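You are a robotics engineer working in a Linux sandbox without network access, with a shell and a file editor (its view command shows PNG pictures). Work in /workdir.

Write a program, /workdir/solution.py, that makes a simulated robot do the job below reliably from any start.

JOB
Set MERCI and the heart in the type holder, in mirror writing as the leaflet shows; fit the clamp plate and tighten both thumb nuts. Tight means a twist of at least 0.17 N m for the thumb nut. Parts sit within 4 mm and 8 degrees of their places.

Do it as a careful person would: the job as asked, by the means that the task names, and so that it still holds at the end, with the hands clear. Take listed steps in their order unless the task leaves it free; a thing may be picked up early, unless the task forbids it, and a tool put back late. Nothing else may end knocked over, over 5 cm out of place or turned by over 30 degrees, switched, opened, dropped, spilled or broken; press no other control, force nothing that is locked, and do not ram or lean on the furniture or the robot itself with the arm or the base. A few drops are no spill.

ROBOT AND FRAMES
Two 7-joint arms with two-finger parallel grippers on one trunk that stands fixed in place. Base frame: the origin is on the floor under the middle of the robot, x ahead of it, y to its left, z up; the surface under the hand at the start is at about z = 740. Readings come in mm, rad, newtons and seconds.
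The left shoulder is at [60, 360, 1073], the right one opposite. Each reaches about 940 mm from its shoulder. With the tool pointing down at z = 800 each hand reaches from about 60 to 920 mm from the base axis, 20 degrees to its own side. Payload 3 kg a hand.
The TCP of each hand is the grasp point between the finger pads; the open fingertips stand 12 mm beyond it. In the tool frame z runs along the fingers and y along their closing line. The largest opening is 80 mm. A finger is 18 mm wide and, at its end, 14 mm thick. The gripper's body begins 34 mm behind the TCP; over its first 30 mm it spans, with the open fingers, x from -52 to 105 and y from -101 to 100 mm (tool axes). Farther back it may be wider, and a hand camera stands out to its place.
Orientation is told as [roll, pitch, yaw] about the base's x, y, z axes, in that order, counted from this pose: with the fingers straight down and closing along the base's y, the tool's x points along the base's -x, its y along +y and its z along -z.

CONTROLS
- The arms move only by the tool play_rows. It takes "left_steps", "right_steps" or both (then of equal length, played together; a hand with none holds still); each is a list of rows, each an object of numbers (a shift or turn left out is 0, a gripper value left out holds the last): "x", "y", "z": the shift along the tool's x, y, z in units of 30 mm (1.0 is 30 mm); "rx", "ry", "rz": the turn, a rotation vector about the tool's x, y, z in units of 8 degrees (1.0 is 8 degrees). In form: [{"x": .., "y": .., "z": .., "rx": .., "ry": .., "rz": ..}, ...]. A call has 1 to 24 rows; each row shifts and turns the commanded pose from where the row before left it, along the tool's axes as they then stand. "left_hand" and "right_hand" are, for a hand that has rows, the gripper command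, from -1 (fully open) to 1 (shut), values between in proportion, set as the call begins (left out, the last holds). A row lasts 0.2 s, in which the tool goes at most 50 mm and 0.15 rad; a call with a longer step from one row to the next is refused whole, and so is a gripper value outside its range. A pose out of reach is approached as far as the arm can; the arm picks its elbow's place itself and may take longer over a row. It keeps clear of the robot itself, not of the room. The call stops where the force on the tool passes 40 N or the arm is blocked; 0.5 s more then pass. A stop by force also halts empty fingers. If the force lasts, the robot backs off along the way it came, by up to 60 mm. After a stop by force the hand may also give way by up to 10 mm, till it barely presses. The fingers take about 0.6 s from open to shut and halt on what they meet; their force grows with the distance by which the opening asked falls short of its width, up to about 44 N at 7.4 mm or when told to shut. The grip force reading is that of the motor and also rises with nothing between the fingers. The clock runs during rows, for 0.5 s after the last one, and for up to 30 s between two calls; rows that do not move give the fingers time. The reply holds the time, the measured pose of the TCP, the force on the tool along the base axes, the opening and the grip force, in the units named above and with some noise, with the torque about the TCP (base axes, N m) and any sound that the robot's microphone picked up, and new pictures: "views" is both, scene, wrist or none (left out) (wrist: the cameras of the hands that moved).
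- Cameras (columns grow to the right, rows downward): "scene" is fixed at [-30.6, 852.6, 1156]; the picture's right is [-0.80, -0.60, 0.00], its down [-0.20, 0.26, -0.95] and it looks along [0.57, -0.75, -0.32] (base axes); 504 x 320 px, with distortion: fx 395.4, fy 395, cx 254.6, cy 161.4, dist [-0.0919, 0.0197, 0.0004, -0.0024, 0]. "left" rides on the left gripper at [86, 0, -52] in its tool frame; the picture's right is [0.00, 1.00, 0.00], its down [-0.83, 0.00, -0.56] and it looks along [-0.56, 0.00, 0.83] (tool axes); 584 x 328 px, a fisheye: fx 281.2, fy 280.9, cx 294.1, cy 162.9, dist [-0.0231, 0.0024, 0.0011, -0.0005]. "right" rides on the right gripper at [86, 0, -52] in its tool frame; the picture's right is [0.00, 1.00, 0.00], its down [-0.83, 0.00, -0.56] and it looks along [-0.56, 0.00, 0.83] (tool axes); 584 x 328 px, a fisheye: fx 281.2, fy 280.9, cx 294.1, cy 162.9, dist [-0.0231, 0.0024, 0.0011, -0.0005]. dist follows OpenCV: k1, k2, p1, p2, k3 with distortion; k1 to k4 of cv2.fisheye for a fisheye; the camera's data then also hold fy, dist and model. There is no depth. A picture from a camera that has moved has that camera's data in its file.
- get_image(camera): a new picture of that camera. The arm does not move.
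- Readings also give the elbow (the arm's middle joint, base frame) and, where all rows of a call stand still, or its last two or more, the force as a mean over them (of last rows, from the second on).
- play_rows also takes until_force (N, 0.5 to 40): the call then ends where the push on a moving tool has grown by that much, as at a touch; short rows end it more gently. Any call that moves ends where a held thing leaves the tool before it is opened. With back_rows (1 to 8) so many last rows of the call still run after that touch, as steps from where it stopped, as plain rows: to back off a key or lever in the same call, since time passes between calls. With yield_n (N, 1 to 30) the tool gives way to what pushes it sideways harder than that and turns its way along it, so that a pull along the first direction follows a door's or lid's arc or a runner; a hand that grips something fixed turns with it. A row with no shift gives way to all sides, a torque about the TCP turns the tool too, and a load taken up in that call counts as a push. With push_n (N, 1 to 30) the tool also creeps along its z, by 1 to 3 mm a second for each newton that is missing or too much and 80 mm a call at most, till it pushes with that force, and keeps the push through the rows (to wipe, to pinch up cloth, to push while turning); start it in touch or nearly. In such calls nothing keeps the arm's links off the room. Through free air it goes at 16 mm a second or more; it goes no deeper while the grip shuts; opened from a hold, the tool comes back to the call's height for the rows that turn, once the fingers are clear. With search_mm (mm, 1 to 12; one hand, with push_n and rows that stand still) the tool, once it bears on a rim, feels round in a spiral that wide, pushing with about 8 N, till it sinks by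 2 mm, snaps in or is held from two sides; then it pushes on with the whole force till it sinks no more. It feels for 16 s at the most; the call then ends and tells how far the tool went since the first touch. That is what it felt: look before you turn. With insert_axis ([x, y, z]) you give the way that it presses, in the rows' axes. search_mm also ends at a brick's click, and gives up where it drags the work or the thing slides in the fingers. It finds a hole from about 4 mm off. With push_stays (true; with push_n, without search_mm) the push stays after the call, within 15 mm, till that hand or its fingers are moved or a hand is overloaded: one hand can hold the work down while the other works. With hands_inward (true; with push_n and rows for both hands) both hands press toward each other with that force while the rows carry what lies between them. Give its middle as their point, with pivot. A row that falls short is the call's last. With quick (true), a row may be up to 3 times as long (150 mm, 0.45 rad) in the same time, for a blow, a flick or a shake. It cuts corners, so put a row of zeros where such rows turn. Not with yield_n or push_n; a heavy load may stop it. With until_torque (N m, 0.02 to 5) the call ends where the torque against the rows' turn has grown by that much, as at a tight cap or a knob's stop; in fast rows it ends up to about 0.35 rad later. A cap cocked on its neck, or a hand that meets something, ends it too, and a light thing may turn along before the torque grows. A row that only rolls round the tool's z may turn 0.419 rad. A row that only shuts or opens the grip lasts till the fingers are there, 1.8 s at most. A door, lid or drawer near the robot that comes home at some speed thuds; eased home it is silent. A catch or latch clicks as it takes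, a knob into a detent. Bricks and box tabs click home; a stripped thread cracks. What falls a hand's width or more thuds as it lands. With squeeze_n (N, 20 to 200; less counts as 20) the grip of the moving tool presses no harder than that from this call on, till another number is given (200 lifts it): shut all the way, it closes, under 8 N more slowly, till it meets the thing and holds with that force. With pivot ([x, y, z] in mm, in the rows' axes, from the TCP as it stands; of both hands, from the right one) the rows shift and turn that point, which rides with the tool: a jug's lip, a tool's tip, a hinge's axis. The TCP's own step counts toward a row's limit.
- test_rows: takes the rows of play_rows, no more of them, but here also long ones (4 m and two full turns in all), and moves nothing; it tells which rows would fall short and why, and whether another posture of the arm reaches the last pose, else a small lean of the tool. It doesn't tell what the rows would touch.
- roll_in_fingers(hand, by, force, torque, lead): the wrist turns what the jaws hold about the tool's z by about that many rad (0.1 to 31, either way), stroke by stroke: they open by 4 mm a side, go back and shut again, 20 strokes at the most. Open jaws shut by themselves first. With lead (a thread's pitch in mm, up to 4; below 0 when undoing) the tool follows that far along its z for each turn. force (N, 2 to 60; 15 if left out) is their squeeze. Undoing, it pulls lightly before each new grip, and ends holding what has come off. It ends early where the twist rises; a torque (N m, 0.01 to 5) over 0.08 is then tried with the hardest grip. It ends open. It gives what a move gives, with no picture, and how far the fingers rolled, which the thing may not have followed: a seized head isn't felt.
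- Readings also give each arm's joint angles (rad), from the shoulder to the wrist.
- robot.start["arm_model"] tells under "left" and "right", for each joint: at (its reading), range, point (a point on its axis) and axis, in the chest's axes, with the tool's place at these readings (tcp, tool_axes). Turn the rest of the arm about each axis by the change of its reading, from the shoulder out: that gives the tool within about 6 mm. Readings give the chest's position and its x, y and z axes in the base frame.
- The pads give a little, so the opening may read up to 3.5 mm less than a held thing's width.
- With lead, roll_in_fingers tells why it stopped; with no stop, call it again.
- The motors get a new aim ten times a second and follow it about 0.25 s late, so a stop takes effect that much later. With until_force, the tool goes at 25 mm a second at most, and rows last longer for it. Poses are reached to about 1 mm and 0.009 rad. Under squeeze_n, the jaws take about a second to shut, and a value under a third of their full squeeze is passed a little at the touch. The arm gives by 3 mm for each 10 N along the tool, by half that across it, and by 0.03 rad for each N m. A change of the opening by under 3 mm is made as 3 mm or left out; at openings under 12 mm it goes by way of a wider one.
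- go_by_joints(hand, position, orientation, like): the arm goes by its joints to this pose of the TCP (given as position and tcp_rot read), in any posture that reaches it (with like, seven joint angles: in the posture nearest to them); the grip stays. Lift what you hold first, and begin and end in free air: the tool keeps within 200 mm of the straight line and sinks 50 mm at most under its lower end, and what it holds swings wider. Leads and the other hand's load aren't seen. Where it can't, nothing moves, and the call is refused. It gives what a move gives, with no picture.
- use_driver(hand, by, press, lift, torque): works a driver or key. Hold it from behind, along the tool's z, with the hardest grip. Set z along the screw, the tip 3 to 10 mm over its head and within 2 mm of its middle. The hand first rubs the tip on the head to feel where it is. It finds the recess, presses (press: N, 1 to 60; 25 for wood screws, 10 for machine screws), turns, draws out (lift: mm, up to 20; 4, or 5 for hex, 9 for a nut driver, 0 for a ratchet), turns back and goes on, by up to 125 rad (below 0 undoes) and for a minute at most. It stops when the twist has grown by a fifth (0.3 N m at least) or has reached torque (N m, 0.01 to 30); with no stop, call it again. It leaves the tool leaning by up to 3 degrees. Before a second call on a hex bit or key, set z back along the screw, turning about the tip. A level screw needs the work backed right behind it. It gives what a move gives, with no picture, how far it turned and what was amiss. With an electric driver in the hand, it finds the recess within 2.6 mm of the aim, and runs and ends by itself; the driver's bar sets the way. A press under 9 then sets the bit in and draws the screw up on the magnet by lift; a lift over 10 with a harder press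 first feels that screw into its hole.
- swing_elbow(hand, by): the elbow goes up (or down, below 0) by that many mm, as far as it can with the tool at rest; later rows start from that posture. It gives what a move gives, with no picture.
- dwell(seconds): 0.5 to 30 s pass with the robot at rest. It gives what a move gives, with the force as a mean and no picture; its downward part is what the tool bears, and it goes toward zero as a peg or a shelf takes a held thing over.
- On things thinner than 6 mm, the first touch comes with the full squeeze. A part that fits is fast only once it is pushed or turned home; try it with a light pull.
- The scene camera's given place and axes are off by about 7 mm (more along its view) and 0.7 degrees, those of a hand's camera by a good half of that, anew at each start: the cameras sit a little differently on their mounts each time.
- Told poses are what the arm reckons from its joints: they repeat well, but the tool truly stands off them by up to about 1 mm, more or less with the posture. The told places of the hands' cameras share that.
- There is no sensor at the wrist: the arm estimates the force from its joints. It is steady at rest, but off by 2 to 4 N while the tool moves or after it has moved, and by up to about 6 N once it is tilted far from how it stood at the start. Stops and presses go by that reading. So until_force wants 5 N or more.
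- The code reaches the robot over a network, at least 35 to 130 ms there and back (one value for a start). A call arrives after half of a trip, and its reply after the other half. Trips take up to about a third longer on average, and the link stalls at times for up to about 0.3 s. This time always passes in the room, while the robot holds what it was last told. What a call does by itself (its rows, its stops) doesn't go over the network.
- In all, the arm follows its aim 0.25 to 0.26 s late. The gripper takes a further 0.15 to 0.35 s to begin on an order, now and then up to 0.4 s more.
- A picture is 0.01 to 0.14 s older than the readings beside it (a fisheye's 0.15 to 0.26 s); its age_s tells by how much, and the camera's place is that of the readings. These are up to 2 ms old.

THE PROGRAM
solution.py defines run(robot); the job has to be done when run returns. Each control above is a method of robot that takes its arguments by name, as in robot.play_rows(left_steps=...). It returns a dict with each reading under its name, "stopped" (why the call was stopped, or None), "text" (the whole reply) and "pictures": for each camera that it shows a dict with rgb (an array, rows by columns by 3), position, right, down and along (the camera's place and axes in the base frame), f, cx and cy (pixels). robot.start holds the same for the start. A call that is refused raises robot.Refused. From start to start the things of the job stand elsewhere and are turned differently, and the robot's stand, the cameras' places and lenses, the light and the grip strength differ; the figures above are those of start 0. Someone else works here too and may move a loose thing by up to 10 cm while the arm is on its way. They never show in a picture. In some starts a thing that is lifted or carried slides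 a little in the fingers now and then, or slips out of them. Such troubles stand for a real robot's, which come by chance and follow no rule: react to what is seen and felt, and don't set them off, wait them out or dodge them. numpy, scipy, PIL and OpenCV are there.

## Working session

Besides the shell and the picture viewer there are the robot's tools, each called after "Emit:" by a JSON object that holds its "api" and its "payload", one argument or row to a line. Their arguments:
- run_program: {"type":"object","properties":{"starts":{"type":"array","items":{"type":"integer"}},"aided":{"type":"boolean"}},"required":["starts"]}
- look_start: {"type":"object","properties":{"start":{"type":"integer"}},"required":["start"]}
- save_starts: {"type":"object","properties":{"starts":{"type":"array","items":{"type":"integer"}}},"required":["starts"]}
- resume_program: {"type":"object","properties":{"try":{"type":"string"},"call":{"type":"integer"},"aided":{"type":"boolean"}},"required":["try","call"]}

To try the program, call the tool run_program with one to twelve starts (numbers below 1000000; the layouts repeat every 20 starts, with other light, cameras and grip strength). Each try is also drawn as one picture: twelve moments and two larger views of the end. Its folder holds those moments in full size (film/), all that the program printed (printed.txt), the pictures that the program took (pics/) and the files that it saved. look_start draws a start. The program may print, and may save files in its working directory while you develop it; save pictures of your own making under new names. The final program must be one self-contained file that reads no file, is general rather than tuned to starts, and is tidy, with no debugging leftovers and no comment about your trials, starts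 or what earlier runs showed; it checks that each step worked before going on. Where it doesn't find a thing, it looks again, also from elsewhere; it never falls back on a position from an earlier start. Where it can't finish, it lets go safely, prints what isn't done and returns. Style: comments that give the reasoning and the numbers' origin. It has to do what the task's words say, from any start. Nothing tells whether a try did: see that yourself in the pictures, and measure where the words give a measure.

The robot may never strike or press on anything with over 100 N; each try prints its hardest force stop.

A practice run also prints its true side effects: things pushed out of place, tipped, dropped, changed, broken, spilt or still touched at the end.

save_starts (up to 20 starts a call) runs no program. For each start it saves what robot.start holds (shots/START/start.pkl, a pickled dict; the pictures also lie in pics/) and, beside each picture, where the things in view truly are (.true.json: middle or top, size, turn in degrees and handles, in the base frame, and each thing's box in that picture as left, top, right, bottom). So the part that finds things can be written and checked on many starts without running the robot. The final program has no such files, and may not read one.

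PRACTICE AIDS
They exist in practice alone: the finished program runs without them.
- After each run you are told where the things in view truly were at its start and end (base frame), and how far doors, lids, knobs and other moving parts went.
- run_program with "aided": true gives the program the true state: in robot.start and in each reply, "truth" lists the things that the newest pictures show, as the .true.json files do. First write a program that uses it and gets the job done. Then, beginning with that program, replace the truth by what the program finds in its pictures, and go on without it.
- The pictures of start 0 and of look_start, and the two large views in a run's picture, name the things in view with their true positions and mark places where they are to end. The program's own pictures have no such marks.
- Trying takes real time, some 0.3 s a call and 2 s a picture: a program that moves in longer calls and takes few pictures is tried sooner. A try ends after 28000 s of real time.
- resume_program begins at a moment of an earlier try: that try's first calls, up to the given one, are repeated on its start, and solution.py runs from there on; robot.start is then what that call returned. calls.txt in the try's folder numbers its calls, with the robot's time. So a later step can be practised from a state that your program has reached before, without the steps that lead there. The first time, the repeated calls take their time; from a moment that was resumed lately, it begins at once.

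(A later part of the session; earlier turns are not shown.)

```bash
cd /workdir && cat src/40_arm.py src/60_grips.py
```

```text
# ----------------------------------------------------------------------------- the arms

# The hand in tool axes, from its description and from its outline in the other hand's camera.
FINGERTIP = 12.0
HAND_BODY = [
    Box((-24, 24), (-102, 102), (-155, -34)),
    Box((-52, -30), (-16, 16), (-80, -44)),                                     # housing opposite the camera
    Box((-13, 13), (-14, 14), (-13, 13), frame((92, 0, -64), pitch=-34)),       # camera
    Box((26, 80), (-6, 6), (-98, -66)),                                         # its stalk
]
HAND_POINTS = np.vstack([box.surface(12) for box in HAND_BODY])


def finger_boxes(gap):
    """Both fingers at an opening: 14.5 mm thick at the tip, spreading to 27 mm at the root."""
    boxes = []
    for half_width, inner, outer, z in ((9, 0, 14.5, (-8, FINGERTIP)), (10, 8, 20, (-16, -8)), (11, 8, 27, (-34, -16))):
        for side in (-1, 1):
            boxes.append(Box((-half_width, half_width), sorted(side * (gap / 2 + np.array([inner, outer]))), z))
    return boxes


def hand_points(gap, load=()):
    """Points on the hand, its fingers and the boxes (in tool axes) that it carries."""
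    return np.vstack([HAND_POINTS] + [box.surface(4.5) for box in finger_boxes(gap)]
                     + [box.surface(8) for box in load])


def between(a, b, shift, turn):
    """Waypoints from just after a up to b, at most shift mm and turn degrees apart."""
    count = max(1, int(np.ceil(max(np.linalg.norm(b[:3] - a[:3]) / shift, np.linalg.norm(b[3:] - a[3:]) / turn))))
    return [a + (b - a) * i / count for i in range(1, count + 1)]


def along_path(start, path, shift, turn):
    ways = []
    for a, b in zip([start] + list(path), path):
        ways += between(a, b, shift, turn)
    return ways


def rows_through(start, ways):
    """play_rows steps (units of 30 mm and 8 degrees, in tool axes) that lead through waypoints."""
    rows, last = [], tool_frame(start)
    for way in ways:
        pose = tool_frame(way)
        step = inverse(last) @ pose
        turn = Rotation.from_matrix(step[:3, :3]).as_rotvec(degrees=True)
        rows.append(dict(zip(("x", "y", "z", "rx", "ry", "rz"), np.r_[step[:3, 3] / 30, turn / 8].tolist())))
        last = pose
    return rows


def raised(way, by):
    return way + [0, 0, by, 0, 0, 0]


def turned(way, by):
    return way + [0, 0, 0, by, 0, 0]


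def lifted(way, points, extra=0.0):
    """A waypoint raised till the hand's points pass over all but the leaflets: a stamp in the holder is 41 mm high."""
    return raised(way, max(0, TABLE + 48 + extra - apply(tool_frame(way), points)[:, 2].min()))


class Arm:
    """One arm: its readings, its motions and its camera."""

    # Link lengths from arm_model: shoulder to elbow, elbow to wrist, wrist to the hand's axis, and on to the TCP.
    UPPER, FOREARM, CRANK, HAND = 326.6, 392.8, 88.0, 207.0
    FOREARM_BEND = np.arctan2(82.5, 384)
    MAX_ROWS = 24

    def __init__(self, robot, side):
        self.robot, self.side, self.reply = robot, side, robot.start
        self.sign = 1 if side == "left" else -1
        model = robot.start["arm_model"][side]
        self.shoulder = np.array(robot.start["chest position"]) + model["point"][0]
        self.twist_range = np.degrees(model["range"][6])
        self.aim = waypoint(self.pose)
        self.opening = 80.0
        self.load = []
        self.eye = Eye(self.pose, robot.start["pictures"][side])
        self.calibrated = False

    def reading(self, name):
        return np.array(self.reply[f"{self.side}_{name}"])

    @property
    def pose(self):
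        roll, pitch, yaw = np.degrees(self.reading("tcp_rot"))
        return tool_frame(np.r_[self.reading("position"), yaw, pitch, roll])

    @property
    def where(self):
        return waypoint(self.pose, self.aim[3])

    @property
    def gap(self):
        return float(self.reading("finger_gap"))

    @property
    def points(self):
        return hand_points(self.gap, self.load)

    def mirrored(self, way):
        """This arm's counterpart of a waypoint of the left arm."""
        return np.array(way, float) * (1, self.sign, 1, self.sign, 1, self.sign)

    # -- what the arm can reach

    def posture(self, way):
        """Elbow, wrist, wrist bend and last joint's angle with the elbow up, which the arm prefers."""
        pose = tool_frame(way)
        axis = pose[:3, 2]
        head = pose[:3, 3] - self.HAND * axis
        back = (self.shoulder - head) * [1, 1, 0]
        for _ in range(4):
            back = unit(back - (back @ axis) * axis)
            wrist = head + self.CRANK * back
            span = np.linalg.norm(wrist - self.shoulder)
            out = (wrist - self.shoulder) / span
            over = unit(UP - out[2] * out)
            angle = np.arccos(np.clip((span ** 2 + self.FOREARM ** 2 - self.UPPER ** 2)
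                                      / (2 * span * self.FOREARM), -1, 1))
            forearm = np.cos(angle + self.FOREARM_BEND) * out - np.sin(angle + self.FOREARM_BEND) * over
            # The small second term keeps the wrist's hinge defined where hand and forearm line up.
            hinge = np.cross(forearm, axis)
            plane = np.cross(over, out)
            hinge = unit(hinge * np.sign(hinge @ plane) + 0.1 * plane)
            back = np.cross(hinge, axis)
        elbow = wrist - self.FOREARM * (np.cos(angle) * out - np.sin(angle) * over)
        bend = np.degrees(np.arctan2(-forearm @ back, forearm @ axis))
        twist = -np.degrees(np.arctan2(np.cross(back, pose[:3, 0]) @ axis, back @ pose[:3, 0]))
        rough = way[3] - self.bearing(way)
        return elbow, wrist, bend, self.sign * (rough + wrap(twist - rough))

    def bearing(self, way):
        return np.degrees(np.arctan2(way[1] - self.shoulder[1], way[0] - self.shoulder[0]))

    def strain(self, way):
        """0 for an easy pose, over 1 where the elbow would have to swing far out, infinite out of reach."""
        _, wrist, bend, twist = self.posture(way)
        span = np.linalg.norm(wrist - self.shoulder)
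        spare = min(twist - self.twist_range[0], self.twist_range[1] - twist)
        # The elbow is straight at a span of 719 mm and folded to its stop at 213 mm.
        if not 140 < span < 705 or spare < -15 or bend < -30:
            return np.inf
        # Far across the body the shoulder joints come to their stops.
        return max(0, (span - 660) / 60) + max(0, (290 - span) / 70) + max(0, (20 - spare) / 20) \
            + max(0, (15 - bend) / 20) + max(0, (-55 - self.sign * self.bearing(way)) / 12)

    def ways_for(self, pose):
        """The waypoints, a whole turn apart, that give a tool pose; the easiest first."""
        way = waypoint(pose)
        ways = [turned(way, by) for by in (-360, 0, 360)]
        ways = [(self.strain(w), i, w) for i, w in enumerate(ways) if abs(w[3] - self.bearing(w)) < 260]
        return [w for strain, _, w in sorted(ways) if strain < np.inf]

    def clearance(self, ways, obstacles, points, give_up=0.0):
        """Least distance of the hand's points, the wrist and the forearm from the obstacles."""
        least = np.inf
        for way in ways:
            pose = tool_frame(way)
            elbow, wrist, _, _ = self.posture(way)
            hand = apply(pose, points)
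            # The links are about 50 mm in radius; 10 mm more allow for another place of the elbow.
            links = np.vstack([apply(pose, [(0, 0, -z) for z in (160, 207, 245)]), np.linspace(wrist, elbow, 6)])
            for box in obstacles:
                least = min(least, box.distance(links).min() - 60)
                if box.distance(way[:3]) < 200:
                    least = min(least, box.distance(hand).min())
            if least < give_up:
                break
        return least

    def reaches(self, path):
        """Ask the robot whether it can follow a path from here, clear of itself."""
        rows = rows_through(self.aim, along_path(self.aim, path, 400, 60))
        if len(rows) > self.MAX_ROWS:
            return False
        try:
            return "fall short" not in self.robot.test_rows(**{f"{self.side}_steps": rows})["text"]
        except self.robot.Refused:
            return False

    def route(self, start, goal, obstacles, points):
        """Free paths to a goal, the shortest first: up, across and down, by way of one more point if need be."""
        if self.clearance([goal], obstacles, points) < 0:
            return
        options = []
        for extra in (0, 70, 160, 290):
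            a, b = lifted(start, points, extra), lifted(goal, points, extra)
            options.append([a, b])
            for dx, dy in itertools.product((0, -70, 70, -150, 150), (0, -120, 120)):
                via = (a + b) / 2 + [dx, dy, 0, 0, 0, 0]
                options.append([a, via, b])
                options.append([a, np.r_[via[:3], a[3:]], np.r_[via[:3], b[3:]], b])

        def length(path):
            ways = np.array([start] + path + [goal])
            return np.linalg.norm(np.diff(ways[:, :3], axis=0), axis=1).sum() + 30 * len(path)

        allowed = max(1.0, self.strain(start), self.strain(goal)) + 0.8
        # The start itself may be a little too near to something that has been seen since.
        least = min(0, self.clearance([start], obstacles, points))
        for path in sorted(options, key=length):
            ways = along_path(path[0], path[1:], 30, 12)
            if max(map(self.strain, ways)) <= allowed and self.clearance(ways, obstacles, points, least) >= least:
                yield [w for w, before in zip(path, [start] + path) if np.abs(w - before).max() > 0.01] + [goal]

    def path_to(self, goal, obstacles, then=()):
        """A free path from here that the robot agrees to follow, along with some further waypoints."""
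        paths = self.route(self.aim, goal, obstacles, self.points)
        return next((path for path in itertools.islice(paths, 6) if self.reaches(path + list(then))), None)

    # -- motions

    def call(self, control, **arguments):
        try:
            self.reply = getattr(self.robot, control)(**arguments)
        except self.robot.Refused as refusal:
            raise Trouble(f"the robot refused a call ({refusal})")
        return self.reply["stopped"]

    def play(self, rows, **options):
        return self.call("play_rows", **{f"{self.side}_steps": rows}, **options)

    def spread(self, opening, **options):
        """Move the fingers and wait for them."""
        if opening != self.opening:
            self.opening = opening
            self.play([{}], **{f"{self.side}_hand": 1 - opening / 40}, **options)

    def move(self, path, shift=40.0, look=False):
        """Follow waypoints through free air; with look, end at rest and return the camera's view."""
        ways = along_path(self.aim, path, shift, min(8.0, shift / 2))
        # A picture is up to 0.26 s old and the arm 0.25 s late: one more row lets both catch up.
        ways += ways[-1:] * look
        for first in range(0, len(ways), self.MAX_ROWS):
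            part = ways[first:first + self.MAX_ROWS]
            last = first + self.MAX_ROWS >= len(ways)
            stopped = self.play(rows_through(self.aim, part), **({"views": "wrist"} if look and last else {}))
            self.aim = part[-1]
            miss = self.where - self.aim
            if stopped or np.linalg.norm(miss[:3]) > 6 or np.abs(miss[3:]).max() > 3:
                self.aim = self.where
                raise Trouble(f"the {self.side} arm did not get where it was sent ({stopped})")
        # The robot does not tell its commanded pose. Poses scatter evenly about it, so a running
        # mean of the misses keeps the two from drifting apart after stops.
        self.aim = self.aim + 0.25 * miss
        return View(self.eye, self.pose, self.gap, self.reply["pictures"][self.side]) if look else None

    def follow(self, path, look=False):
        return self.move(path, 25.0 if self.load else 45.0, look)

    def go(self, goal, obstacles, look=False):
        path = self.path_to(goal, obstacles)
        if path is None:
            raise Trouble(f"the {self.side} arm has no free way")
        return self.follow(path, look)

    def press(self, goal, shift=2.0, force=6.0):
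        """Creep toward a goal till something resists, and tell how far short of it the tool is.

        The force estimate wanders by up to 4 N; short rows keep the overshoot of a stop to a few N.
        """
        ways = between(self.aim, goal, shift, 3.0)
        for first in range(0, len(ways), self.MAX_ROWS):
            part = ways[first:first + self.MAX_ROWS]
            if self.play(rows_through(self.aim, part), until_force=force):
                self.aim = self.where
                break
            self.aim = part[-1]
        return float(np.linalg.norm(self.where[:3] - goal[:3]))

    def rise(self, extra=0.0, look=False):
        """Go straight up, clear of the things on the table."""
        return self.move([lifted(self.aim, self.points, extra)], 15.0, look)

    def viewpoint(self, target, distance, yaw, pitch):
        """The tool pose at which the camera looks straight at a target from a distance."""
        pose = tool_frame([0, 0, 0, yaw, pitch, 0])
        pose[:3, 3] = target - apply(pose @ self.eye.mount, (0, 0, distance))
        return pose


# ----------------------------------------------------------------------------- grips

# The fingers open this much wider than a thing: its place is known to about 1 mm.
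PLAY = 9.0


@cache
def grip_places(kind, yaw, pitch, flush):
    """For a turn of the tool in a thing's frame: where the TCP may be, each place's cost, and the width gripped.

    A stamp is held by its body, clear of its foot. With flush, the fingers also stay behind its +x side,
    so that it can go right up to the stamp before it.
    """
    if kind in WIDTHS and yaw % 180 == 0:
        half, low, high, width = WIDTHS[kind] / 2, FOOT, FACE, 18.0
        keep_off = [(x, 0, FOOT + 2) for x in np.linspace(-half, half, 15)]
        keep_off += flush * [((half - 1.5) * np.cos(np.radians(yaw)), 0, z) for z in np.arange(FOOT, LETTER_TOP + 1)]
    else:
        half, low, high, width = {"nut": (4, 0, NUT_HEIGHT, 2 * NUT_RADIUS), "plate": (4, 0, PLATE_THICKNESS, 40.0)} \
            .get(kind) or (9, 0, FACE, WIDTHS[kind])
        keep_off = []
    places = np.array([(x, 0, z) for x in np.arange(-14, 14.1, 0.5) for z in np.arange(0, 40, 0.5)])
    axes = (frame(pitch=pitch) @ FINGERS_DOWN)[:3, :3]

    def under_finger(points, length):
        x, _, z = np.moveaxis((np.reshape(points, (-1, 3)) @ axes)[None] - (places @ axes)[:, None], -1, 0)
        return (np.abs(x) < 9) & (z < FINGERTIP) & (z > FINGERTIP - length)

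    ticks = (np.arange(10) + 0.5) / 10
    face = [(half * (2 * u - 1), 0, low + (high - low) * v) for u in ticks for v in ticks]
    area = under_finger(face, 18).mean(1) * 2 * half * (high - low)
    # 150 mm2 of pad hold any of the things safely; then the middle is best, and high is better than low.
    cost = 3 * ramp(area, 150, 0) + 0.03 * np.abs(places[:, 0]) - 0.002 * places[:, 2]
    order = [i for i in np.argsort(cost) if area[i] > 22]
    order = np.array(order)[~under_finger(keep_off, 46).any(1)[order]] if order else []
    return apply(frame(yaw=yaw), places[order]), cost[order], width


def grips(part, goal, fine):
    """Ways to hold a part as it lies and as it is to end: (cost, the part's pose, the tool's pose in its frame, width).

    Fine grips are those for the holder: fingers in front of and behind the row, and nearly upright.
    """
    yaws = (0,) if part.kind == "nut" else (0, 180) if fine or part.kind == "plate" else (0, 90, 180, 270)
    pitches = (0, -10, 10, -20, 20) if fine or part.kind == "plate" else range(-180, 180, 4)
    # A nut is the same at every turn, the plate and the I are after half a turn.
    spins = range(0, 360, {"nut": 15, "plate": 180, "I": 180}.get(part.kind, 360))
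    goal_level = Part(part.kind, goal).bottom
    # The fingertips go down to what the part rests on, or else stay above a board or the holder's rim beside it.
    levels = [part.bottom] + [level for level in (BOARD, TABLE + RIM + 1) if level > part.bottom + 1]
    for spin, yaw, pitch in itertools.product(spins, yaws, pitches):
        pose, turn = part.pose @ frame(yaw=spin), frame(yaw=yaw, pitch=pitch) @ FINGERS_DOWN
        here, there = (pose @ turn)[2, :3], (goal @ turn)[2, :3]
        # Leaning by over 53 degrees the wrist would touch the table, and far sooner about x, where the hand is wide.
        if max(here[2], there[2]) > -0.6 or abs(here[1]) > 0.55 or abs(there[1]) > 0.2:
            continue
        places, costs, width = grip_places(part.kind, yaw, pitch, fine)
        fingers = np.vstack([box.corners() for box in finger_boxes(width + PLAY)])

        def room(at, up, level):
            lowest = min((fingers @ up).min() - 1, (HAND_POINTS @ up).min() - 5)
            return apply(at, places)[:, 2] + lowest >= level - 0.01

        fitting = [np.flatnonzero(room(goal, there, goal_level) & room(pose, here, level))[:1] for level in levels]
        for index in set(np.concatenate(fitting)):
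            lean = np.degrees(np.arccos(-np.array([here[2], there[2]]).clip(-1, 1)))
            yield costs[index] + lean @ (0.02, 0.06 if fine else 0.02), pose, frame(places[index]) @ turn, width


class Plan:
    """How an arm takes a part (in a pose alike to its own) and where it puts it."""

    def __init__(self, arm, part, pose, grip, width, pick, goal, place):
        self.arm, self.part, self.pose, self.grip, self.width = arm, part, pose, grip, width
        self.pick, self.goal, self.place = pick, goal, place


def approach(way, points):
    """Where the open hand starts down to a waypoint, along its pads' plane."""
    closing = tool_frame(way)[:3, 1]
    along = UP - closing[2] * closing
    return way + np.r_[along / along[2] * max(30, lifted(way, points, 1)[2] - way[2]), 0, 0, 0]


def best_plan(bench, part, goals, fine, efforts):
    """The cheapest way to move a part to one of some goals, which differ by shift and yaw only, or None.

    efforts gives, for each arm, a function that tells what it costs to start at a waypoint.
    """
    things = bench.obstacles(part, 0.0)[1:]

    def risk(arm, way, points, views, least):
        top = approach(way, points)
        gap = arm.clearance([way, (way + top) / 2, top], things, points, least)
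        if gap < least or arm.strain(top) > 2 or arm.clearance([way], bench.fixtures[:1], HAND_POINTS) < 2 \
                or arm.clearance([top], bench.obstacles(part), points) < 0:
            return np.inf
        # The things on the other work places are lower than 33 mm.
        low = apply(tool_frame(way), points)
        low = low[(low[:, 2] < TABLE + 33) & (HOLDER.at(bench.holder)[0].distance(low) > 30)]
        return 0.4 * max(0, 4 - gap) + 0.1 * doubtful(views, low)

    picks = [(cost + effort(way), arm, pose, grip, width, way) for cost, pose, grip, width in grips(part, goals[0], fine)
             for arm, effort in efforts.items() for way in arm.ways_for(pose @ grip)]
    best, least, ends = None, 30.0, {}
    for cost, arm, pose, grip, width, pick in sorted(picks, key=lambda entry: entry[0]):
        if cost >= least:
            break
        points = hand_points(width + PLAY)
        cost += risk(arm, pick, points, part.views, 1.5)
        if cost >= least:
            continue
        key = arm, grip.tobytes()
        if key not in ends:
            ends[key] = [(2 * arm.strain(way) + 0.005 * rank, goal, way)
                         for rank, goal in enumerate(goals) for way in arm.ways_for(goal @ grip)]
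        for more, goal, place in sorted(((c + abs(way[3] - pick[3]) / 400, goal, way) for c, goal, way in ends[key]),
                                        key=lambda entry: entry[0]):
            if cost + more < least:
                total = cost + more + risk(arm, place, points, bench.views, 0.4)
                if total < least:
                    best, least = Plan(arm, part, pose, grip, width, pick, goal, place), total
    return best
```

```bash
cd /workdir && sed -n 1,290p src/70_job.py
```

```text
# ----------------------------------------------------------------------------- the job

# For the left arm; the right one mirrors them. All are above and in front of the leaflets, which are 265 mm high.
PARKED = (340, 670, 1060, 20, 0, 0)
SURVEY = (((410, 400, 1060, 0, 22, 0), 80), ((490, 400, 1070, 0, 0, 0), 20),
          ((490, 130, 1070, 0, 0, 0), 50), ((410, 130, 1060, 0, 22, 0), 30))
SURVEY_SHIFTS = ((0, 0), (-40, 60), (20, -60))
# The stamps stop the open fingers at 42 degrees either way from square to the row.
SWING = 31.0
# Half as much again as is asked; the pads slip at 0.35 N m.
TIGHT = 0.26


class Job:
    def __init__(self, robot):
        self.arms = [Arm(robot, "left"), Arm(robot, "right")]
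        self.active = None          # the arm that is not parked
        self.bench = None
        self.surveys, self.misses, self.stale = 0, 0, True
        self.carrying = None        # the plan of the part in the hand
        self.failed = []            # the arms and waypoints of picks that went wrong
        self.tight = set()

    # -- getting about

    def obstacles(self):
        return self.bench.obstacles() if self.bench else []

    def engage(self, arm):
        """Let one arm work, or none; the other waits at the side."""
        if self.active not in (None, arm):
            self.active.go(self.active.mirrored(PARKED), self.obstacles())
        self.active = arm

    def effort(self, arm, way):
        """What speaks against an arm's going to a waypoint; a failure there counts against all like it, too."""
        failures = [np.abs(way - failed) for other, failed in self.failed if other is arm]
        repeats = sum(int(off[:3].max() < 60) + int(off.max() < 20) for off in failures)
        return 2 * arm.strain(way) + 0.4 * (arm is not self.active) + abs(way[3] - arm.aim[3]) / 500 + 0.7 * repeats

    def look_at(self, target, distance, earlier=(), toward=None):
        """A picture of a place: from a given side, else 40 degrees off the earlier ones, else from above."""
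        def unfit(side):
            if toward is None and earlier:
                return 15 * sum(max(0, side @ unit(view.origin - target) - 0.77) for view in earlier)
            return 8 * (1 - side @ (UP if toward is None else toward))

        options = []
        for arm, yaw, pitch, farther in itertools.product(self.arms, range(-180, 180, 30), (30, 15, 0, -15), (0, 40, 90)):
            pose = arm.viewpoint(target, distance + farther, yaw, pitch)
            options += [(unfit(-(pose @ arm.eye.mount)[:3, 2]) + farther / 60 + self.effort(arm, way), arm, way)
                        for way in arm.ways_for(pose)]
        obstacles, refusals = self.obstacles(), 0
        for _, arm, way in sorted(options, key=lambda option: option[0]):
            points = arm.points
            if lifted(way, points)[2] == way[2] and arm.clearance([way], obstacles, points) > 0:
                self.engage(arm)
                path = arm.path_to(way, obstacles)
                if path:
                    return arm.follow(path, look=True)
                refusals += 1
                if refusals == 12:
                    break
        raise Trouble("no hand can get a close look at a thing")

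    # -- finding things

    def survey(self):
        """Eight pictures from high up, from other places each time. The first ones also calibrate the cameras."""
        shift = np.r_[SURVEY_SHIFTS[self.surveys % len(SURVEY_SHIFTS)], 0, 0, 0, 0]
        self.surveys += 1
        views = []
        for arm in sorted(self.arms, key=lambda arm: arm is not self.active):
            self.engage(arm)
            for way, opening in SURVEY:
                arm.spread(opening)
                views.append(arm.go(arm.mirrored(way + shift), self.obstacles(), look=True))
            arm.calibrated = arm.calibrated or calibrate(arm.eye, views[-len(SURVEY):]) > 0.85
            if not arm.calibrated:
                raise Trouble(f"the {arm.side} camera does not show the finger pads clearly")
        return views

    def take_stock(self):
        views = self.survey()
        self.bench = self.bench or Bench(views)
        self.bench.views = views
        keep("survey", None, views, None)
        self.find_holder()
        self.bench.find_spots()
        if not self.having("plate"):
            self.find_plate()
        self.examine_spots()
        self.stale = False

    def having(self, kind):
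        return [part for part in self.bench.known if part.kind == kind and part.named]

    def locate_holder(self, views, hidden=()):
        """Correct the holder's pose, which a push of 4 N shifts."""
        bench = self.bench
        pose, share = bench.fit_holder(views, "plate" in bench.fitted, hidden)
        log("holder", share, step_between(bench.holder, pose) * K)
        keep("holder", None, views, pose)
        if share < 0.5:
            raise Trouble("the holder is not where it was")
        bench.move_holder(pose)

    def find_holder(self):
        """Find the holder, and see how far the work in it has come."""
        bench = self.bench
        for pose in bench.holder_places():
            bench.move_holder(pose)
            middle = apply(pose, (0, 0, RIM))
            views = [self.look_at(middle, 180)]
            views.append(self.look_at(middle, 180, views))
            # Whatever is in it, the outer edges are there.
            row = [ROW.at(pose)]
            pose, share = max((bench.fit_holder(views, plated, row) for plated in (False, True)), key=lambda fit: fit[1])
            log("find holder", share, pose[:3, 3], yaw_of(pose))
            keep("holder", None, views, pose)
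            if share > 0.5:
                bench.move_holder(pose)
                bench.fitted = {}
                for name in SEATS:
                    if not self.in_place(name, views) and "plate" not in bench.fitted:
                        break
                return
        raise Trouble("the holder was not found")

    def find_plate(self):
        bench = self.bench
        for pose in bench.plate_places():
            plate = Part("plate", pose)
            plate.views.append(self.look_at(plate.centre, 200))
            plate.views.append(self.look_at(plate.centre, 180, plate.views))
            neighbours = bench.neighbours(plate.centre)
            plate.refit(plate.views, neighbours)
            plate.refit(plate.views, neighbours, ALL)
            log("plate", plate.likeness, plate.pose[:3, 3], tilt_of(plate.pose))
            keep("plate", plate, plate.views, pose, neighbours)
            # On the edge of a 6 mm board the plate leans by 2 degrees or more.
            if tilt_of(plate.pose) < 1.7:
                plate.pose = rested("plate", plate.pose)
            if plate.settle((TABLE, BOARD, TABLE + RIB_TOP), neighbours):
                if abs(plate.bottom - TABLE - RIB_TOP) < 1:
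                    bench.fixtures.append(RIBS.at(plate.pose))
                bench.loose.append(plate)
                return
        raise Trouble("the clamp plate was not found")

    def examine_spots(self):
        """Look at the spots, nearest to the holder first, till all parts and whatever stands by them are known."""
        bench = self.bench
        while True:
            unnamed = sum(not part.named for part in bench.loose)
            complete = sum(not self.having(kind) for kind in WORD) <= unnamed and len(self.having("nut")) >= 2
            # The job's things begin within 480 mm of the holder; what lies farther off is searched after a miss.
            wanted = [spot for spot in bench.spots if distance_from(bench.parts(), spot) < 60
                      or not complete and (self.misses or np.linalg.norm(spot - bench.holder[:3, 3]) < 480)]
            if not wanted:
                return complete or self.miss("not all stamps and nuts were found")
            self.examine(wanted[0])

    def miss(self, what):
        """A thing may have been moved, or taken for another: so every second time all are looked at anew."""
        self.misses += 1
        if self.misses % 2 == 0:
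            self.bench.loose = [part for part in self.bench.loose if part.kind == "plate"]
        raise Trouble(what)

    def examine(self, spot):
        bench = self.bench
        neighbours = bench.neighbours(spot)
        views = [self.look_at(spot, 150)]
        views.append(self.look_at(spot, 135, views))
        part = recognise(views, spot, neighbours)
        found = part.settle(LEVELS, neighbours)
        # A thing that lies or leans, or fits badly, gets two more looks, one of them at its face.
        if part.likeness > 0.5 and not (found and part.named and tilt_of(part.pose) < 1):
            views.append(self.look_at(part.centre, 135, toward=part.pose[:3, 2]))
            views.append(self.look_at(part.centre, 135, views))
            part = recognise(views, part.centre, neighbours)
            found = part.settle(LEVELS, neighbours)
        log("examine", spot, part.kind, found, part.likeness, part.marked, part.centre, yaw_of(part.pose), tilt_of(part.pose))
        keep("examine", part, views, frame(spot), neighbours)
        bench.spots = [other for other in bench.spots if other is not spot]
        # Among the things nearby is a brass bead with a hole, 18 mm across, that fills 0.6 of a nut's outline.
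        if found and (part.kind != "nut" or part.likeness > 0.75):
            bench.loose.append(part)
            bench.spots = [other for other in bench.spots if distance_from(part.boxes(), other) > 6]
        elif part.likeness > 0.3:
            bench.clutter.append(spot)

    def in_place(self, name, views):
        """Whether the views show a part at its seat in the holder. If so, it counts as fitted from now on."""
        bench = self.bench
        bench.fitted.pop(name, None)
        seat = bench.holder @ SEATS[name]
        part = Part(name.split()[0], seat)
        if name in WORD:
            # In the row only the faces show clearly.
            patches = [Patch(view, part.centre, ()) for view in views]
            starts = [seat @ frame((x, 0, 0)) for x in (0, -2)]
            part.marked, _, part.pose = best_of([climb(marking_match, name, pose, patches, (0.8, 0.4, 0.2), SLIDING)
                                                 for pose in starts], 1)[0]
            clear = part.named
        else:
            heights = (0,) if name == "plate" else np.arange(0, NUT_STARTED - NUT_HOME + 1, 2)
            leeway = ON_LEVEL if name == "plate" else np.array([0.3, 0.3, 2, 1e-3, 1e-3, 1e-3])
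            part.pose, share = max((align([part.shape], seat @ frame((0, 0, z)), views, leeway, (3, 2), bench.parts())
                                    for z in heights), key=lambda fit: fit[1])
            part.likeness = share
            top = apply(part.pose, circle(7.5, NUT_HEIGHT))
            clear = share > 0.6 if name == "plate" else share > 0.4 and chart(views, top[None], "yellow").mean() > 0.4
        off = step_between(seat, part.pose)
        log("in place", name, part.likeness, part.marked, off * K)
        keep("place", part, views, seat)
        if clear and np.hypot(*off[:2]) < 3.5 and abs(off[5]) < 0.1:
            bench.fitted[name] = part
        return name in bench.fitted

    # -- moving things

    def plan(self, part, goals, fine):
        """A plan that the robot agrees to, with the arm brought over the part, and the view from there."""
        for _ in range(8):
            efforts = {arm: lambda way, arm=arm: self.effort(arm, way) for arm in self.arms}
            plan = best_plan(self.bench, part, goals, fine, efforts)
            if plan is None:
                break
            arm, points = plan.arm, hand_points(plan.width + PLAY)
            log("plan", part.kind, fine, arm.side, plan.pick, plan.place, plan.grip[:3, 3])
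            self.engage(arm)
            arm.spread(plan.width + PLAY)
            start, end = approach(plan.pick, points), approach(plan.place, points)
            across = next(arm.route(start, end, self.obstacles(), points), None)
            path = across and arm.path_to(start, self.obstacles(), [plan.pick, start] + across + [plan.place])
            if path:
                return plan, arm.follow(path, look=True)
            self.failed += 2 * [(arm, plan.pick)]
        return None, None

    def pick_up(self, plan, view):
        """Take a part after a last look at it, since it may have been moved meanwhile."""
        arm, part, bench = plan.arm, plan.part, self.bench
        bench.loose.remove(part)
        part.pose = plan.pose
        # A flat view tells distance badly, so then the earlier ones help.
        views = [view] + (part.views if plan.pick[4] < -10 else [])
        free = (1, 1, 0, 0, 0, 0) if part.kind == "nut" else SLIDING
        found = part.refit(views, bench.neighbours(part.centre), free)
        log("last look", part.kind, found, part.likeness, part.marked, step_between(plan.pose, part.pose) * K)
        keep("last", part, views, plan.pose)
        if not found or apart(part.pose, plan.pose) > 4:
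            raise Trouble(f"the {part.kind} is not where it was")
        self.failed.append((arm, plan.pick))
        plan.pick = waypoint(part.pose @ plan.grip, plan.pick[3])
        arm.move([approach(plan.pick, arm.points)])
        if arm.press(plan.pick, 3.0, 8.0) > 2.5:
            raise Trouble(f"the fingers met something on their way to the {part.kind}")
        arm.spread(0, squeeze_n=200)
        log("grip", arm.gap, plan.width, arm.where - plan.pick)
        if abs(arm.gap - plan.width) > 2.5:
            arm.spread(plan.width + PLAY)
            raise Trouble(f"the fingers did not get the {part.kind}")
        # The pads centre and square the part; along them it stays where it was.
        off = (inverse(plan.grip) @ inverse(part.pose) @ arm.pose)[:3, 3]
        plan.grip = plan.grip @ frame(off * (1, 0, 1))
        arm.load = part.shape.at(inverse(plan.grip))
        self.carrying = plan
        arm.move([approach(plan.pick, arm.points)], 15.0)
        self.check_hold(arm.rise(2, look=True))

    def check_hold(self, view):
        """Measure how the part sits in the fingers. One that has slid far is better put down and taken anew."""
        plan = self.carrying
        arm, part = plan.arm, plan.part
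        # Brass mirrors what is near, so edges tell more than colours. The long plate also shows its tilt well.
        leeway = np.array([1.5, 0.3, 0.1, 1e-3, *((0.05, 0.02) if part.kind == "plate" else (1e-3, 1e-3))])
        pose, share = align([part.shape.moved(inverse(plan.grip))], arm.pose, [view], leeway)
        part.pose = pose @ inverse(plan.grip)
        log("hold", part.kind, share, step_between(arm.pose, pose) * K, arm.gap)
        keep("hold", part, [view], arm.pose @ inverse(plan.grip))
        if share < 0.5 or abs(arm.gap - plan.width) > 2.5 or np.linalg.norm(step_between(arm.pose, pose)[:3]) > 2.5:
            raise Trouble(f"the {part.kind} has slid in the fingers")
        plan.grip = inverse(part.pose) @ arm.pose

    def release(self):
        plan, self.carrying = self.carrying, None
```

```bash
cd /workdir && sed -n 290,560p src/70_job.py; cat src/debug.py
```

```text
        plan, self.carrying = self.carrying, None
        plan.arm.load = []
        plan.arm.spread(plan.width + PLAY)

    def stage(self, part):
        """Move a part that can't go straight into the holder to a free place: upright if that can be done."""
        places = self.bench.free_places()
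        # Let go at a slant of 10 degrees, a stamp rocks upright; the narrowest would fall over at 20.
        slants = [frame(**{axis: angle}) for angle in (10, -10, 90, -90) for axis in ("pitch", "roll")]
        for rest in [frame()] + slants * (part.kind in WIDTHS):
            rest = frame((0, 0, -Part(part.kind, rest).bottom)) @ rest
            rest[:2, 3] -= Part(part.kind, rest).centre[:2]
            goals = [frame(place, yaw) @ rest for place in places for yaw in range(0, 360, 30)]
            plan, view = self.plan(part, goals, False) if goals else (None, None)
            if plan:
                break
        else:
            raise Trouble(f"no hand can take the {part.kind}")
        self.pick_up(plan, view)
        arm = plan.arm
        self.check_hold(arm.go(lifted(plan.place, arm.points, 2), self.obstacles(), look=True))
        place = waypoint(plan.goal @ plan.grip, plan.place[3])
        arm.move([raised(place, 12)], 10.0)
        if arm.press(raised(place, -1.5)) > 5:
            raise Trouble(f"something is in the way where the {part.kind} was to go")
        self.release()
        arm.rise()
        self.failed.pop()
        if part.kind == "plate":
            raise Trouble("the plate had to be moved")
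        self.bench.spots.insert(0, Part(part.kind, plan.goal).centre)
        self.examine(self.bench.spots[0])

    def fetch(self, kind, seats):
        """Pick a part up in a grip that suits one of its seats in the holder, and tell which seat."""
        bench = self.bench
        for _ in range(5):
            parts = sorted((part for part in self.having(kind) if part in bench.loose), key=lambda part: -part.marked)
            for part in parts:
                plan, view = self.plan(part, [bench.holder @ seat for seat in seats], True)
                if plan:
                    self.pick_up(plan, view)
                    return inverse(bench.holder) @ plan.goal
            if not parts and kind in WIDTHS:
                parts = sorted((part for part in bench.loose if not part.named),
                               key=lambda part: abs(WIDTHS[part.kind] - WIDTHS[kind]))
            if not parts:
                self.miss(f"the {kind} was not found")
            self.stage(parts[0])
        raise Trouble(f"the {kind} could not be brought into a good grip")

    def insert(self, seat, entries):
        """Bring the part in the hand down into a seat in the holder.

        Its way leads through narrow places; each is given by its height over the seat and by how far along
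        the slot the part is best off the seat there. Where it sticks, the robot feels for the way in.
        """
        plan, bench = self.carrying, self.bench
        arm = plan.arm

        def way(height, along=0.0):
            return waypoint(bench.holder @ frame((along, 0, height)) @ seat @ plan.grip, plan.place[3])

        # The plate would hide the holder, so with it the camera looks from beside the row.
        above = lifted(way(0, entries[0][1]), arm.points, 8)
        asides = [np.r_[bench.holder[:3, 1] * by, 0, 0, 0] for by in ((-50, 50, 0) if plan.part.kind == "plate" else (0,))]
        for _ in range(3):
            path = next(filter(None, (arm.path_to(above + aside, self.obstacles(), [above]) for aside in asides)), None)
            if path is None:
                raise Trouble(f"the {arm.side} arm has no free way")
            view = arm.follow(path, look=True)
            self.check_hold(view)
            self.locate_holder([view], plan.part.boxes(1.0))
            over = way(entries[0][0] + 4, entries[0][1])
            arm.move([np.r_[over[:2], arm.aim[2], over[3:]], over], 10.0)
            for (height, along), (deeper, _) in zip(entries, entries[1:] + [(-3.5, 0)]):
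                arm.move([np.r_[way(0, along)[:2], arm.aim[2], way(0)[3:]]])
                for feel in (True, False):
                    arm.press(np.r_[arm.aim[:2], way(deeper + 2)[2], arm.aim[3:]], 1.5)
                    short = arm.where[2] - way(max(0, deeper + 2))[2]
                    log("press", plan.part.kind, height, short, (inverse(bench.holder @ seat) @ arm.pose @ inverse(plan.grip))[:3, 3], arm.reading("ft_force"))
                    if short < 2 or not feel:
                        break
                    arm.play([{}] * 3, push_n=9, search_mm=3)
                    log("search", arm.reply["stopped"], arm.reply["text"].split("\n")[-3:])
                    arm.aim = arm.where
                if short >= 2:
                    break
            else:
                return
            arm.move([np.r_[arm.aim[:2], above[2], arm.aim[3:]]], 5.0)
        raise Trouble(f"the {plan.part.kind} did not go in")

    def leave(self, name):
        """Let go of the part in its seat, and see that it is there."""
        plan, bench = self.carrying, self.bench
        arm, part = plan.arm, plan.part
        # Feeling its way in, the part may have dragged the holder along.
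        dragged = np.r_[(arm.pose @ inverse(plan.grip) - bench.holder @ SEATS[name])[:2, 3], 0]
        self.release()
        view = arm.rise(15, look=True)
        bench.move_holder(frame(dragged) @ bench.holder)
        if name == "plate":
            bench.fitted[name] = part
        self.locate_holder([view], [] if name == "plate" else part.shape.at(bench.holder @ SEATS[name], 1.0))
        if not self.in_place(name, [view]):
            raise Trouble(f"the {part.kind} does not sit right")
        self.failed.pop()

    # -- the steps

    def set_stamp(self, name):
        """Each stamp goes in 6 mm off the one before and is slid up to it; the last one takes the gap that is left."""
        last = name == WORD[-1]
        entry = frame((0 if last else -6, 0, 0)) @ SEATS[name]
        self.fetch(name, [entry])
        self.insert(entry, [(LETTER_TOP, -2.5 * last), (RIM - SLOT_FLOOR, 0)])
        arm = self.carrying.arm
        if not last:
            reached = (inverse(self.bench.holder @ SEATS[name]) @ arm.pose @ inverse(self.carrying.grip))[0, 3]
            arm.move([raised(arm.where, 0.5)])
            # A millimetre too far only shifts the holder, and makes sure that the row is closed.
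            arm.press(arm.aim + np.r_[self.bench.holder[:3, 0] * (1.2 - reached), 0, 0, 0], 1.0)
        self.leave(name)

    def fit_plate(self, name):
        """The window passes over the letters, which are packed toward +x, before the holes meet the studs."""
        seat = self.fetch(name, [SEATS[name] @ frame(yaw=yaw) for yaw in (0, 180)])
        self.insert(seat, [(SLOT_FLOOR + LETTER_TOP - RIM, 0.7), (STUD_TIP - RIM, 0)])
        self.leave(name)

    def start_nut(self, name):
        seat = self.fetch("nut", [SEATS[name] @ frame((0, 0, NUT_STARTED - NUT_HOME), flip + yaw)
                                  for yaw in (0, 20, -20) for flip in (0, 180)])
        self.insert(seat, [(STUD_TIP - NUT_STARTED, 0)])
        self.leave(name)
        self.tight.discard(name)

    def straddle(self, name):
        """Bring open fingers down round a nut on its stud, square to the row. Returns the arm and that waypoint."""
        bench = self.bench
        points = hand_points(2 * NUT_RADIUS + PLAY)

        def pose(flip):
            return bench.holder @ SEATS[name] @ frame((0, 0, FINGERTIP + 2.5), flip) @ FINGERS_DOWN

        options = [(sum(self.effort(arm, turned(way, by)) for by in (-SWING, SWING)), arm, flip, way)
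                   for arm in self.arms for flip in (0, 180) for way in arm.ways_for(pose(flip))]
        for cost, arm, flip, way in sorted(options, key=lambda option: option[0]):
            sweep = [turned(way, by) for by in np.linspace(-SWING, SWING, 5)]
            if cost == np.inf or arm.clearance(sweep, bench.obstacles(bench.fitted[name], 0.0), points) < 0:
                continue
            self.engage(arm)
            arm.spread(2 * NUT_RADIUS + PLAY)
            path = arm.path_to(raised(way, 35), self.obstacles(), sweep)
            if path:
                self.nut_height(name, arm.follow(path, look=True))
                way = waypoint(pose(flip), way[3])
                arm.move([raised(way, 30)])
                if arm.press(way, 3.0, 8.0) > 2:
                    self.failed.append((arm, turned(way, SWING)))
                    raise Trouble("the fingers met something on their way to a nut")
                return arm, way
        raise Trouble("no hand can turn a nut there")

    def nut_height(self, name, view):
        """See that a nut is on its stud, and tell how far above the plate."""
        self.locate_holder([view])
        if not self.in_place(name, [view]):
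            raise Trouble("a nut is not on its stud")
        return self.bench.fitted[name].bottom - TABLE - NUT_HOME

    def tighten(self, name):
        """Turn a nut clockwise, stroke by stroke, till the torque is reached with the nut down on the plate."""
        for _ in range(6):
            arm, way = self.straddle(name)
            for _ in range(15):
                arm.move([turned(way, SWING)])
                stopped = arm.call("roll_in_fingers", hand=arm.side, by=np.radians(2 * SWING), force=30, torque=TIGHT, lead=PITCH)
                log("roll", stopped, arm.where - way, arm.gap, arm.reply["text"].split("\n")[-1:])
                arm.aim, arm.opening = arm.where, None
                arm.spread(2 * NUT_RADIUS + PLAY)
                if stopped:
                    break
            arm.move([way])
            height = self.nut_height(name, arm.move([raised(way, 35)], 15.0, look=True))
            if stopped and "torque asked for" in stopped and height < 2.5:
                self.tight.add(name)
                return
        raise Trouble("a nut did not become tight")

    # -- the whole

    def let_go(self):
        """After trouble: put what the hand still holds back where it came from, and clear the table."""
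        arm, plan = self.active, self.carrying
        if plan and arm.gap > 5:
            arm.rise(10)
            arm.go(lifted(plan.pick, arm.points, 10), self.obstacles())
            arm.press(raised(plan.pick, -1), 2.0)
        if plan:
            self.release()
        elif arm and arm.opening == 0:
            arm.spread(arm.gap + PLAY, squeeze_n=200)
        if arm:
            arm.rise(10)

    def remaining(self):
        """The steps that are still to do, in their order: (what, method, the part's name)."""
        fitted = self.bench.fitted if self.bench else {}
        steps = [(f"set the stamp {name}", self.set_stamp, name) for name in WORD]
        steps += [("fit the clamp plate", self.fit_plate, "plate")]
        steps += [(f"put thumb {name} on its stud", self.start_nut, name) for name in NUTS]
        return [step for step in steps if step[2] not in fitted] \
            + [(f"tighten thumb {name}", self.tighten, name) for name in NUTS if name not in self.tight or name not in fitted]

    def work(self):
        # The hands start somewhere over the table: first up, above the leaflets, then aside.
        for arm in self.arms:
            arm.move([np.r_[arm.aim[:2], 1070, arm.aim[3:]], arm.mirrored(PARKED)])
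        troubles = {}
        while self.remaining():
            what, step, name = self.remaining()[0]
            try:
                if self.stale:
                    self.let_go()
                    self.take_stock()
                else:
                    log("STEP", what)
                    step(name)
            except Trouble as trouble:
                print(f"Trying to {what}: {trouble}.")
                self.stale = True
                troubles[what] = troubles.get(what, 0) + 1
                if troubles[what] == 8:
                    return

    def finish(self):
        """Leave the hands empty and at the sides."""
        for _ in range(3):
            try:
                self.let_go()
                return self.engage(None)
            except Trouble as trouble:
                print(f"Clearing the hands: {trouble}.")


def run(robot):
    job = Job(robot)
    try:
        job.work()
    except Trouble as trouble:
        print(f"Giving up: {trouble}.")
    job.finish()
    left = [step[0] for step in job.remaining()]
    print("Not done: " + "; ".join(left) + "." if left else "Done: the type is set and clamped.")

import pickle, time
K = np.r_[1, 1, 1, 57.3, 57.3, 57.3]
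KEPT = []
T0 = time.time()
MAX_TROUBLES = 5
MAX_REAL = 2400
STOP_AT = None
class Abort(Exception): pass
def fmt(a):
    if isinstance(a, (float, np.floating)): return "%.2f" % a
    if isinstance(a, np.ndarray): return "[" + " ".join("%.1f" % v for v in a.ravel()) + "]"
    return str(a)
def log(*a):
    with open("log.txt", "a") as f: f.write("%4d %5.0f " % (ROBOT.n, ROBOT.t) + " ".join(map(fmt, a)) + "\n")
    if a[0] == "STEP" and STOP_AT and a[1].startswith(STOP_AT): raise Abort
_view_init = View.__init__
def _init(self, eye, tool, gap, picture):
    _view_init(self, eye, tool, gap, picture)
    self.i, self.truth = ROBOT.pics - 1, ROBOT.last.get("truth")
    self.n, self.side = ROBOT.n, [k for k, p in ROBOT.last["pictures"].items() if p is picture][0]
View.__init__ = _init
def keep(tag, part, views, ref, boxes=()):
    KEPT.append(dict(tag=tag, n=ROBOT.n, kind=part and part.kind, pose=part and part.pose.copy(), ref=ref, boxes=[(b.low, b.high, b.pose) for b in boxes],
                     views=[dict(i=v.i, truth=v.truth, n=v.n, side=v.side, tool=v.tool, gap=v.gap, eye=dict(v.eye.__dict__)) for v in views]))
class Spy:
    pics = 0
    def __init__(self, robot): self.r, self.n, self.t, self.troubles, self.spent = robot, 0, 0, 0, 0
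    def __getattr__(self, name):
        f = getattr(self.r, name)
        if name in ("start", "Refused"): return f
        def g(**k):
            self.n += 1
            if time.time() - T0 > MAX_REAL: raise Abort
            t0 = time.time(); r = f(**k); self.spent += time.time() - t0
            self.t = r.get("t", self.t) or self.t; self.last = r; self.pics += len(r.get('pictures') or ())
            if name == "test_rows" and "fall short" in r["text"]: log("   test:", list(k)[0][:5], r["text"][:300].replace("\n", " "))
            if r.get("stopped") and "until_force" not in k: log("   stopped:", name, r["stopped"])
            for l in r['text'].split('\n'):
                if 'sound' in l or 'heard' in l: log('   SOUND', l)
            return r
        return g
_run, _print = run, print
def print(*a):
    _print(*a); log("PRINT", *a)
    ROBOT.troubles += a[0].startswith("Trying")
    if ROBOT.troubles >= MAX_TROUBLES: raise Abort
def run(robot):
    global ROBOT
    ROBOT = Spy(robot)
    try: _run(ROBOT)
    except Abort: _print("ABORTED")
    finally:
        log("real time", time.time() - T0, "in calls", ROBOT.spent)
        pickle.dump(KEPT, open("kept.pkl", "wb"))
```

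```bash
cd /workdir && ls dev runs | head -100; cat dev/kept.py dev/sub.py dev/mock.py dev/t30.py; du -sh runs; df -h . | tail -1; free -m
```

```text
dev:
ba.py
ba2.py
base.py
cam.py
data.py
e1_left.npy
e1_right.npy
ex1.py
ex2.py
ex3.py
h1.py
kept.py
layouts.py
mock.py
mont.py
mounts.pkl
pm.py
show.py
sub.py
t1.py
t10.py
t11.py
t12.py
t13.py
t14.py
t2.py
t20.py
t21.py
t22.py
t23.py
t24.py
t25.py
t26.py
t27.py
t28.py
t29.py
t3.py
t30.py
t4.py
t5.py
t6.py
t7.py
t8.py
t9.py

runs:
002_start1
003_start1
004_start1
005_start1
006_start0
006_start5
007_start4
008_start4
009_start4
010_start4
011_start4
012_start4
013_start4
014_start11
014_start14
014_start16
014_start18
014_start2
014_start5
014_start6
014_start7
015_start4
016_start4
017_start4
018_start10
018_start4
018_start9
019_start4
020_start4
021_start0
021_start11
021_start12
021_start13
021_start15
021_start17
021_start19
021_start3
021_start5
021_start7
021_start8
021_start9
022_start7
import sys; sys.path.insert(0,'/workdir/dev')
from data import *
S=lib()
import json,functools
@functools.cache
def index(dir):
    fs=sorted(glob.glob(dir+'/pics/*t.json'),key=lambda f:int(f.split('/')[-1].split('_')[0])); fs=[f for f in fs if '/000_' not in f]
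    return fs,np.array([json.load(open(f))['position'] for f in fs])
def find(dir,d):
    fs,P=index(dir)
    if 'i' in d: return fs[d['i']][:-4]+'png'
    return fs[np.argmin(np.linalg.norm(P-(d['tool']@d['eye']['told'])[:3,3],axis=1)+0.004*np.abs(np.array([int(f.split('/')[-1].split('_')[0]) for f in fs])-d['n']*1.2))][:-4]+'png'
class Kept(dict):
    def __missing__(self,key):
        if key=='V':
            V=[]
            for d in self['views']:
                e=S.Eye.__new__(S.Eye); e.__dict__.update(d['eye'])
                if int(self['run'][:3])<=20: e.mount=S.frame((-0.2,0,1.5))@e.mount
                rgb=cv2.imread(find(self['dir'],d))[:,:,::-1].copy()
                v=S.View(e,d['tool'],d['gap'],{'rgb':rgb}); v.n=d['n']; v.side=d['side']; v.truth=d.get('truth'); V.append(v)
            return V
        if key=='B': return [S.Box(*np.c_[l,h],p) for l,h,p in self['boxes']]
        raise KeyError(key)
def kept(run):
    out=[]
    for f in sorted(glob.glob('/workdir/runs/%s/kept.pkl'%(run if '_' in run else run+'*'))):
        out+=[Kept(k,dir=f[:-9],run=f.split('/')[3]) for k in pickle.load(open(f,'rb'))]
    return out
def tiles(k,zoom=2,half=64):
    T=[]
    for v in k['V']:
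        if k['tag']=='survey': im=draw(S,v,[],1)
        elif k['tag']=='holder': im=draw(S,v,[(S.HOLDER,k['ref'])],1)
        elif k['kind']=='plate': im=draw(S,v,[(S.PLATE,k['ref'],(0,255,0)),(S.PLATE,k['pose'])],1)
        else:
            p=S.Part(k['kind'],k['pose']); c=k['ref'][:3,3] if k['tag']=='examine' else p.centre
            im=draw_part(S,v,[p],zoom,(c,half)); o=np.round(v.project(c))-half
            for h in p.shape.hulls if k['tag']!='examine' else []:
                q=(v.project(S.apply(k['ref'],h))-o+0.5)*zoom-0.5
                cv2.polylines(im,[cv2.convexHull(np.int32(q*16))],True,(0,255,0),1,cv2.LINE_AA,4)
        T.append(label(im,'%s %d %s %s'%(k['run'].replace('start',''),v.n,k['tag'],k['kind'])))
    return T
if __name__=='__main__':
    K=kept(sys.argv[1]); tags=sys.argv[2].split(','); a,b=(int(x) for x in sys.argv[3:5]) if len(sys.argv)>3 else (0,9999)
    T=[t for k in K if (k['tag'] in tags or '%s:%s'%(k['tag'],k['kind']) in tags) and a<=k['n']<=b for t in tiles(k)][:25]
    sheet(T,min(len(T),1300//max(t.shape[1] for t in T)))
def sub(f,a,b,n=1):
    f='/workdir/src/'+f; s=open(f).read(); assert a in s,(f,a); open(f,'w').write(s.replace(a,b,n))
def between(f,a,b,new):
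    """replace from the start of a up to the start of b"""
    f='/workdir/src/'+f; s=open(f).read(); i=s.index(a); j=s.index(b,i+1) if b else len(s); open(f,'w').write(s[:i]+new+s[j:])
from kept import *
import time
np.set_printoptions(suppress=True,precision=1,linewidth=200)
class FakeRobot:
    def __init__(s,n): s.start=pickle.load(open('/workdir/shots/%d/start.pkl'%n,'rb'))
def job_of(run,which=0):
    K=kept(run); J=S.Job(FakeRobot(int(run.split('start')[1])%20))
    V=[k for k in K if k['tag']=='survey'][which]['V']; J.bench=S.Bench(V); J.bench.holder=[k for k in K if k['tag']=='holder'][0]['ref']
    for a in J.arms: a.aim=a.mirrored(S.PARKED)
    return J,K
def lying(kind,rest,place,yaw):
    pose=S.rested(kind,S.frame((0,0,750),yaw)@rest); p=S.Part(kind,pose); p.pose=S.frame((place[0]-p.centre[0],place[1]-p.centre[1],740-p.bottom))@pose; return p
from mock import *
J,K=job_of('021_start13',2); B=J.bench
places=B.free_places(); print(np.array(places)[:,:2].tolist())
eff={a:(lambda w,a=a:J.effort(a,w)) for a in J.arms}
for place in [(494,69),(322,25)]:
  for yaw in range(0,360,30):
    p=lying('I',S.frame(pitch=90),place,yaw); B.loose=[p]; out=[]
    for rest in [S.frame(),S.frame(pitch=10),S.frame(pitch=-10)]:
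        rest=S.frame((0,0,-S.Part('I',rest).bottom))@rest
        goals=[S.frame(q,y)@rest for q in places for y in range(0,360,30)]
        pl=S.best_plan(B,p,goals,False,eff)
        out.append(pl and (pl.arm.side[0],pl.pick[3:5].round().tolist(),pl.place[[0,1,3,4]].round().tolist()))
    G=list(S.grips(p,S.frame((0,0,741))@S.frame(pitch=10),False))
    print(place,'face toward',yaw,out,[[round(min([a.strain(w) for w in a.ways_for(q@g)]+[99]),1) for a in J.arms] for c,q,g,w in G[:3]])
1.2G	runs
/dev/vda        252G  2.6G   79G   4% /
               total        used        free      shared  buff/cache   available
Mem:            3984         346        3554          13         309        3638
Swap:              0           0           0
```

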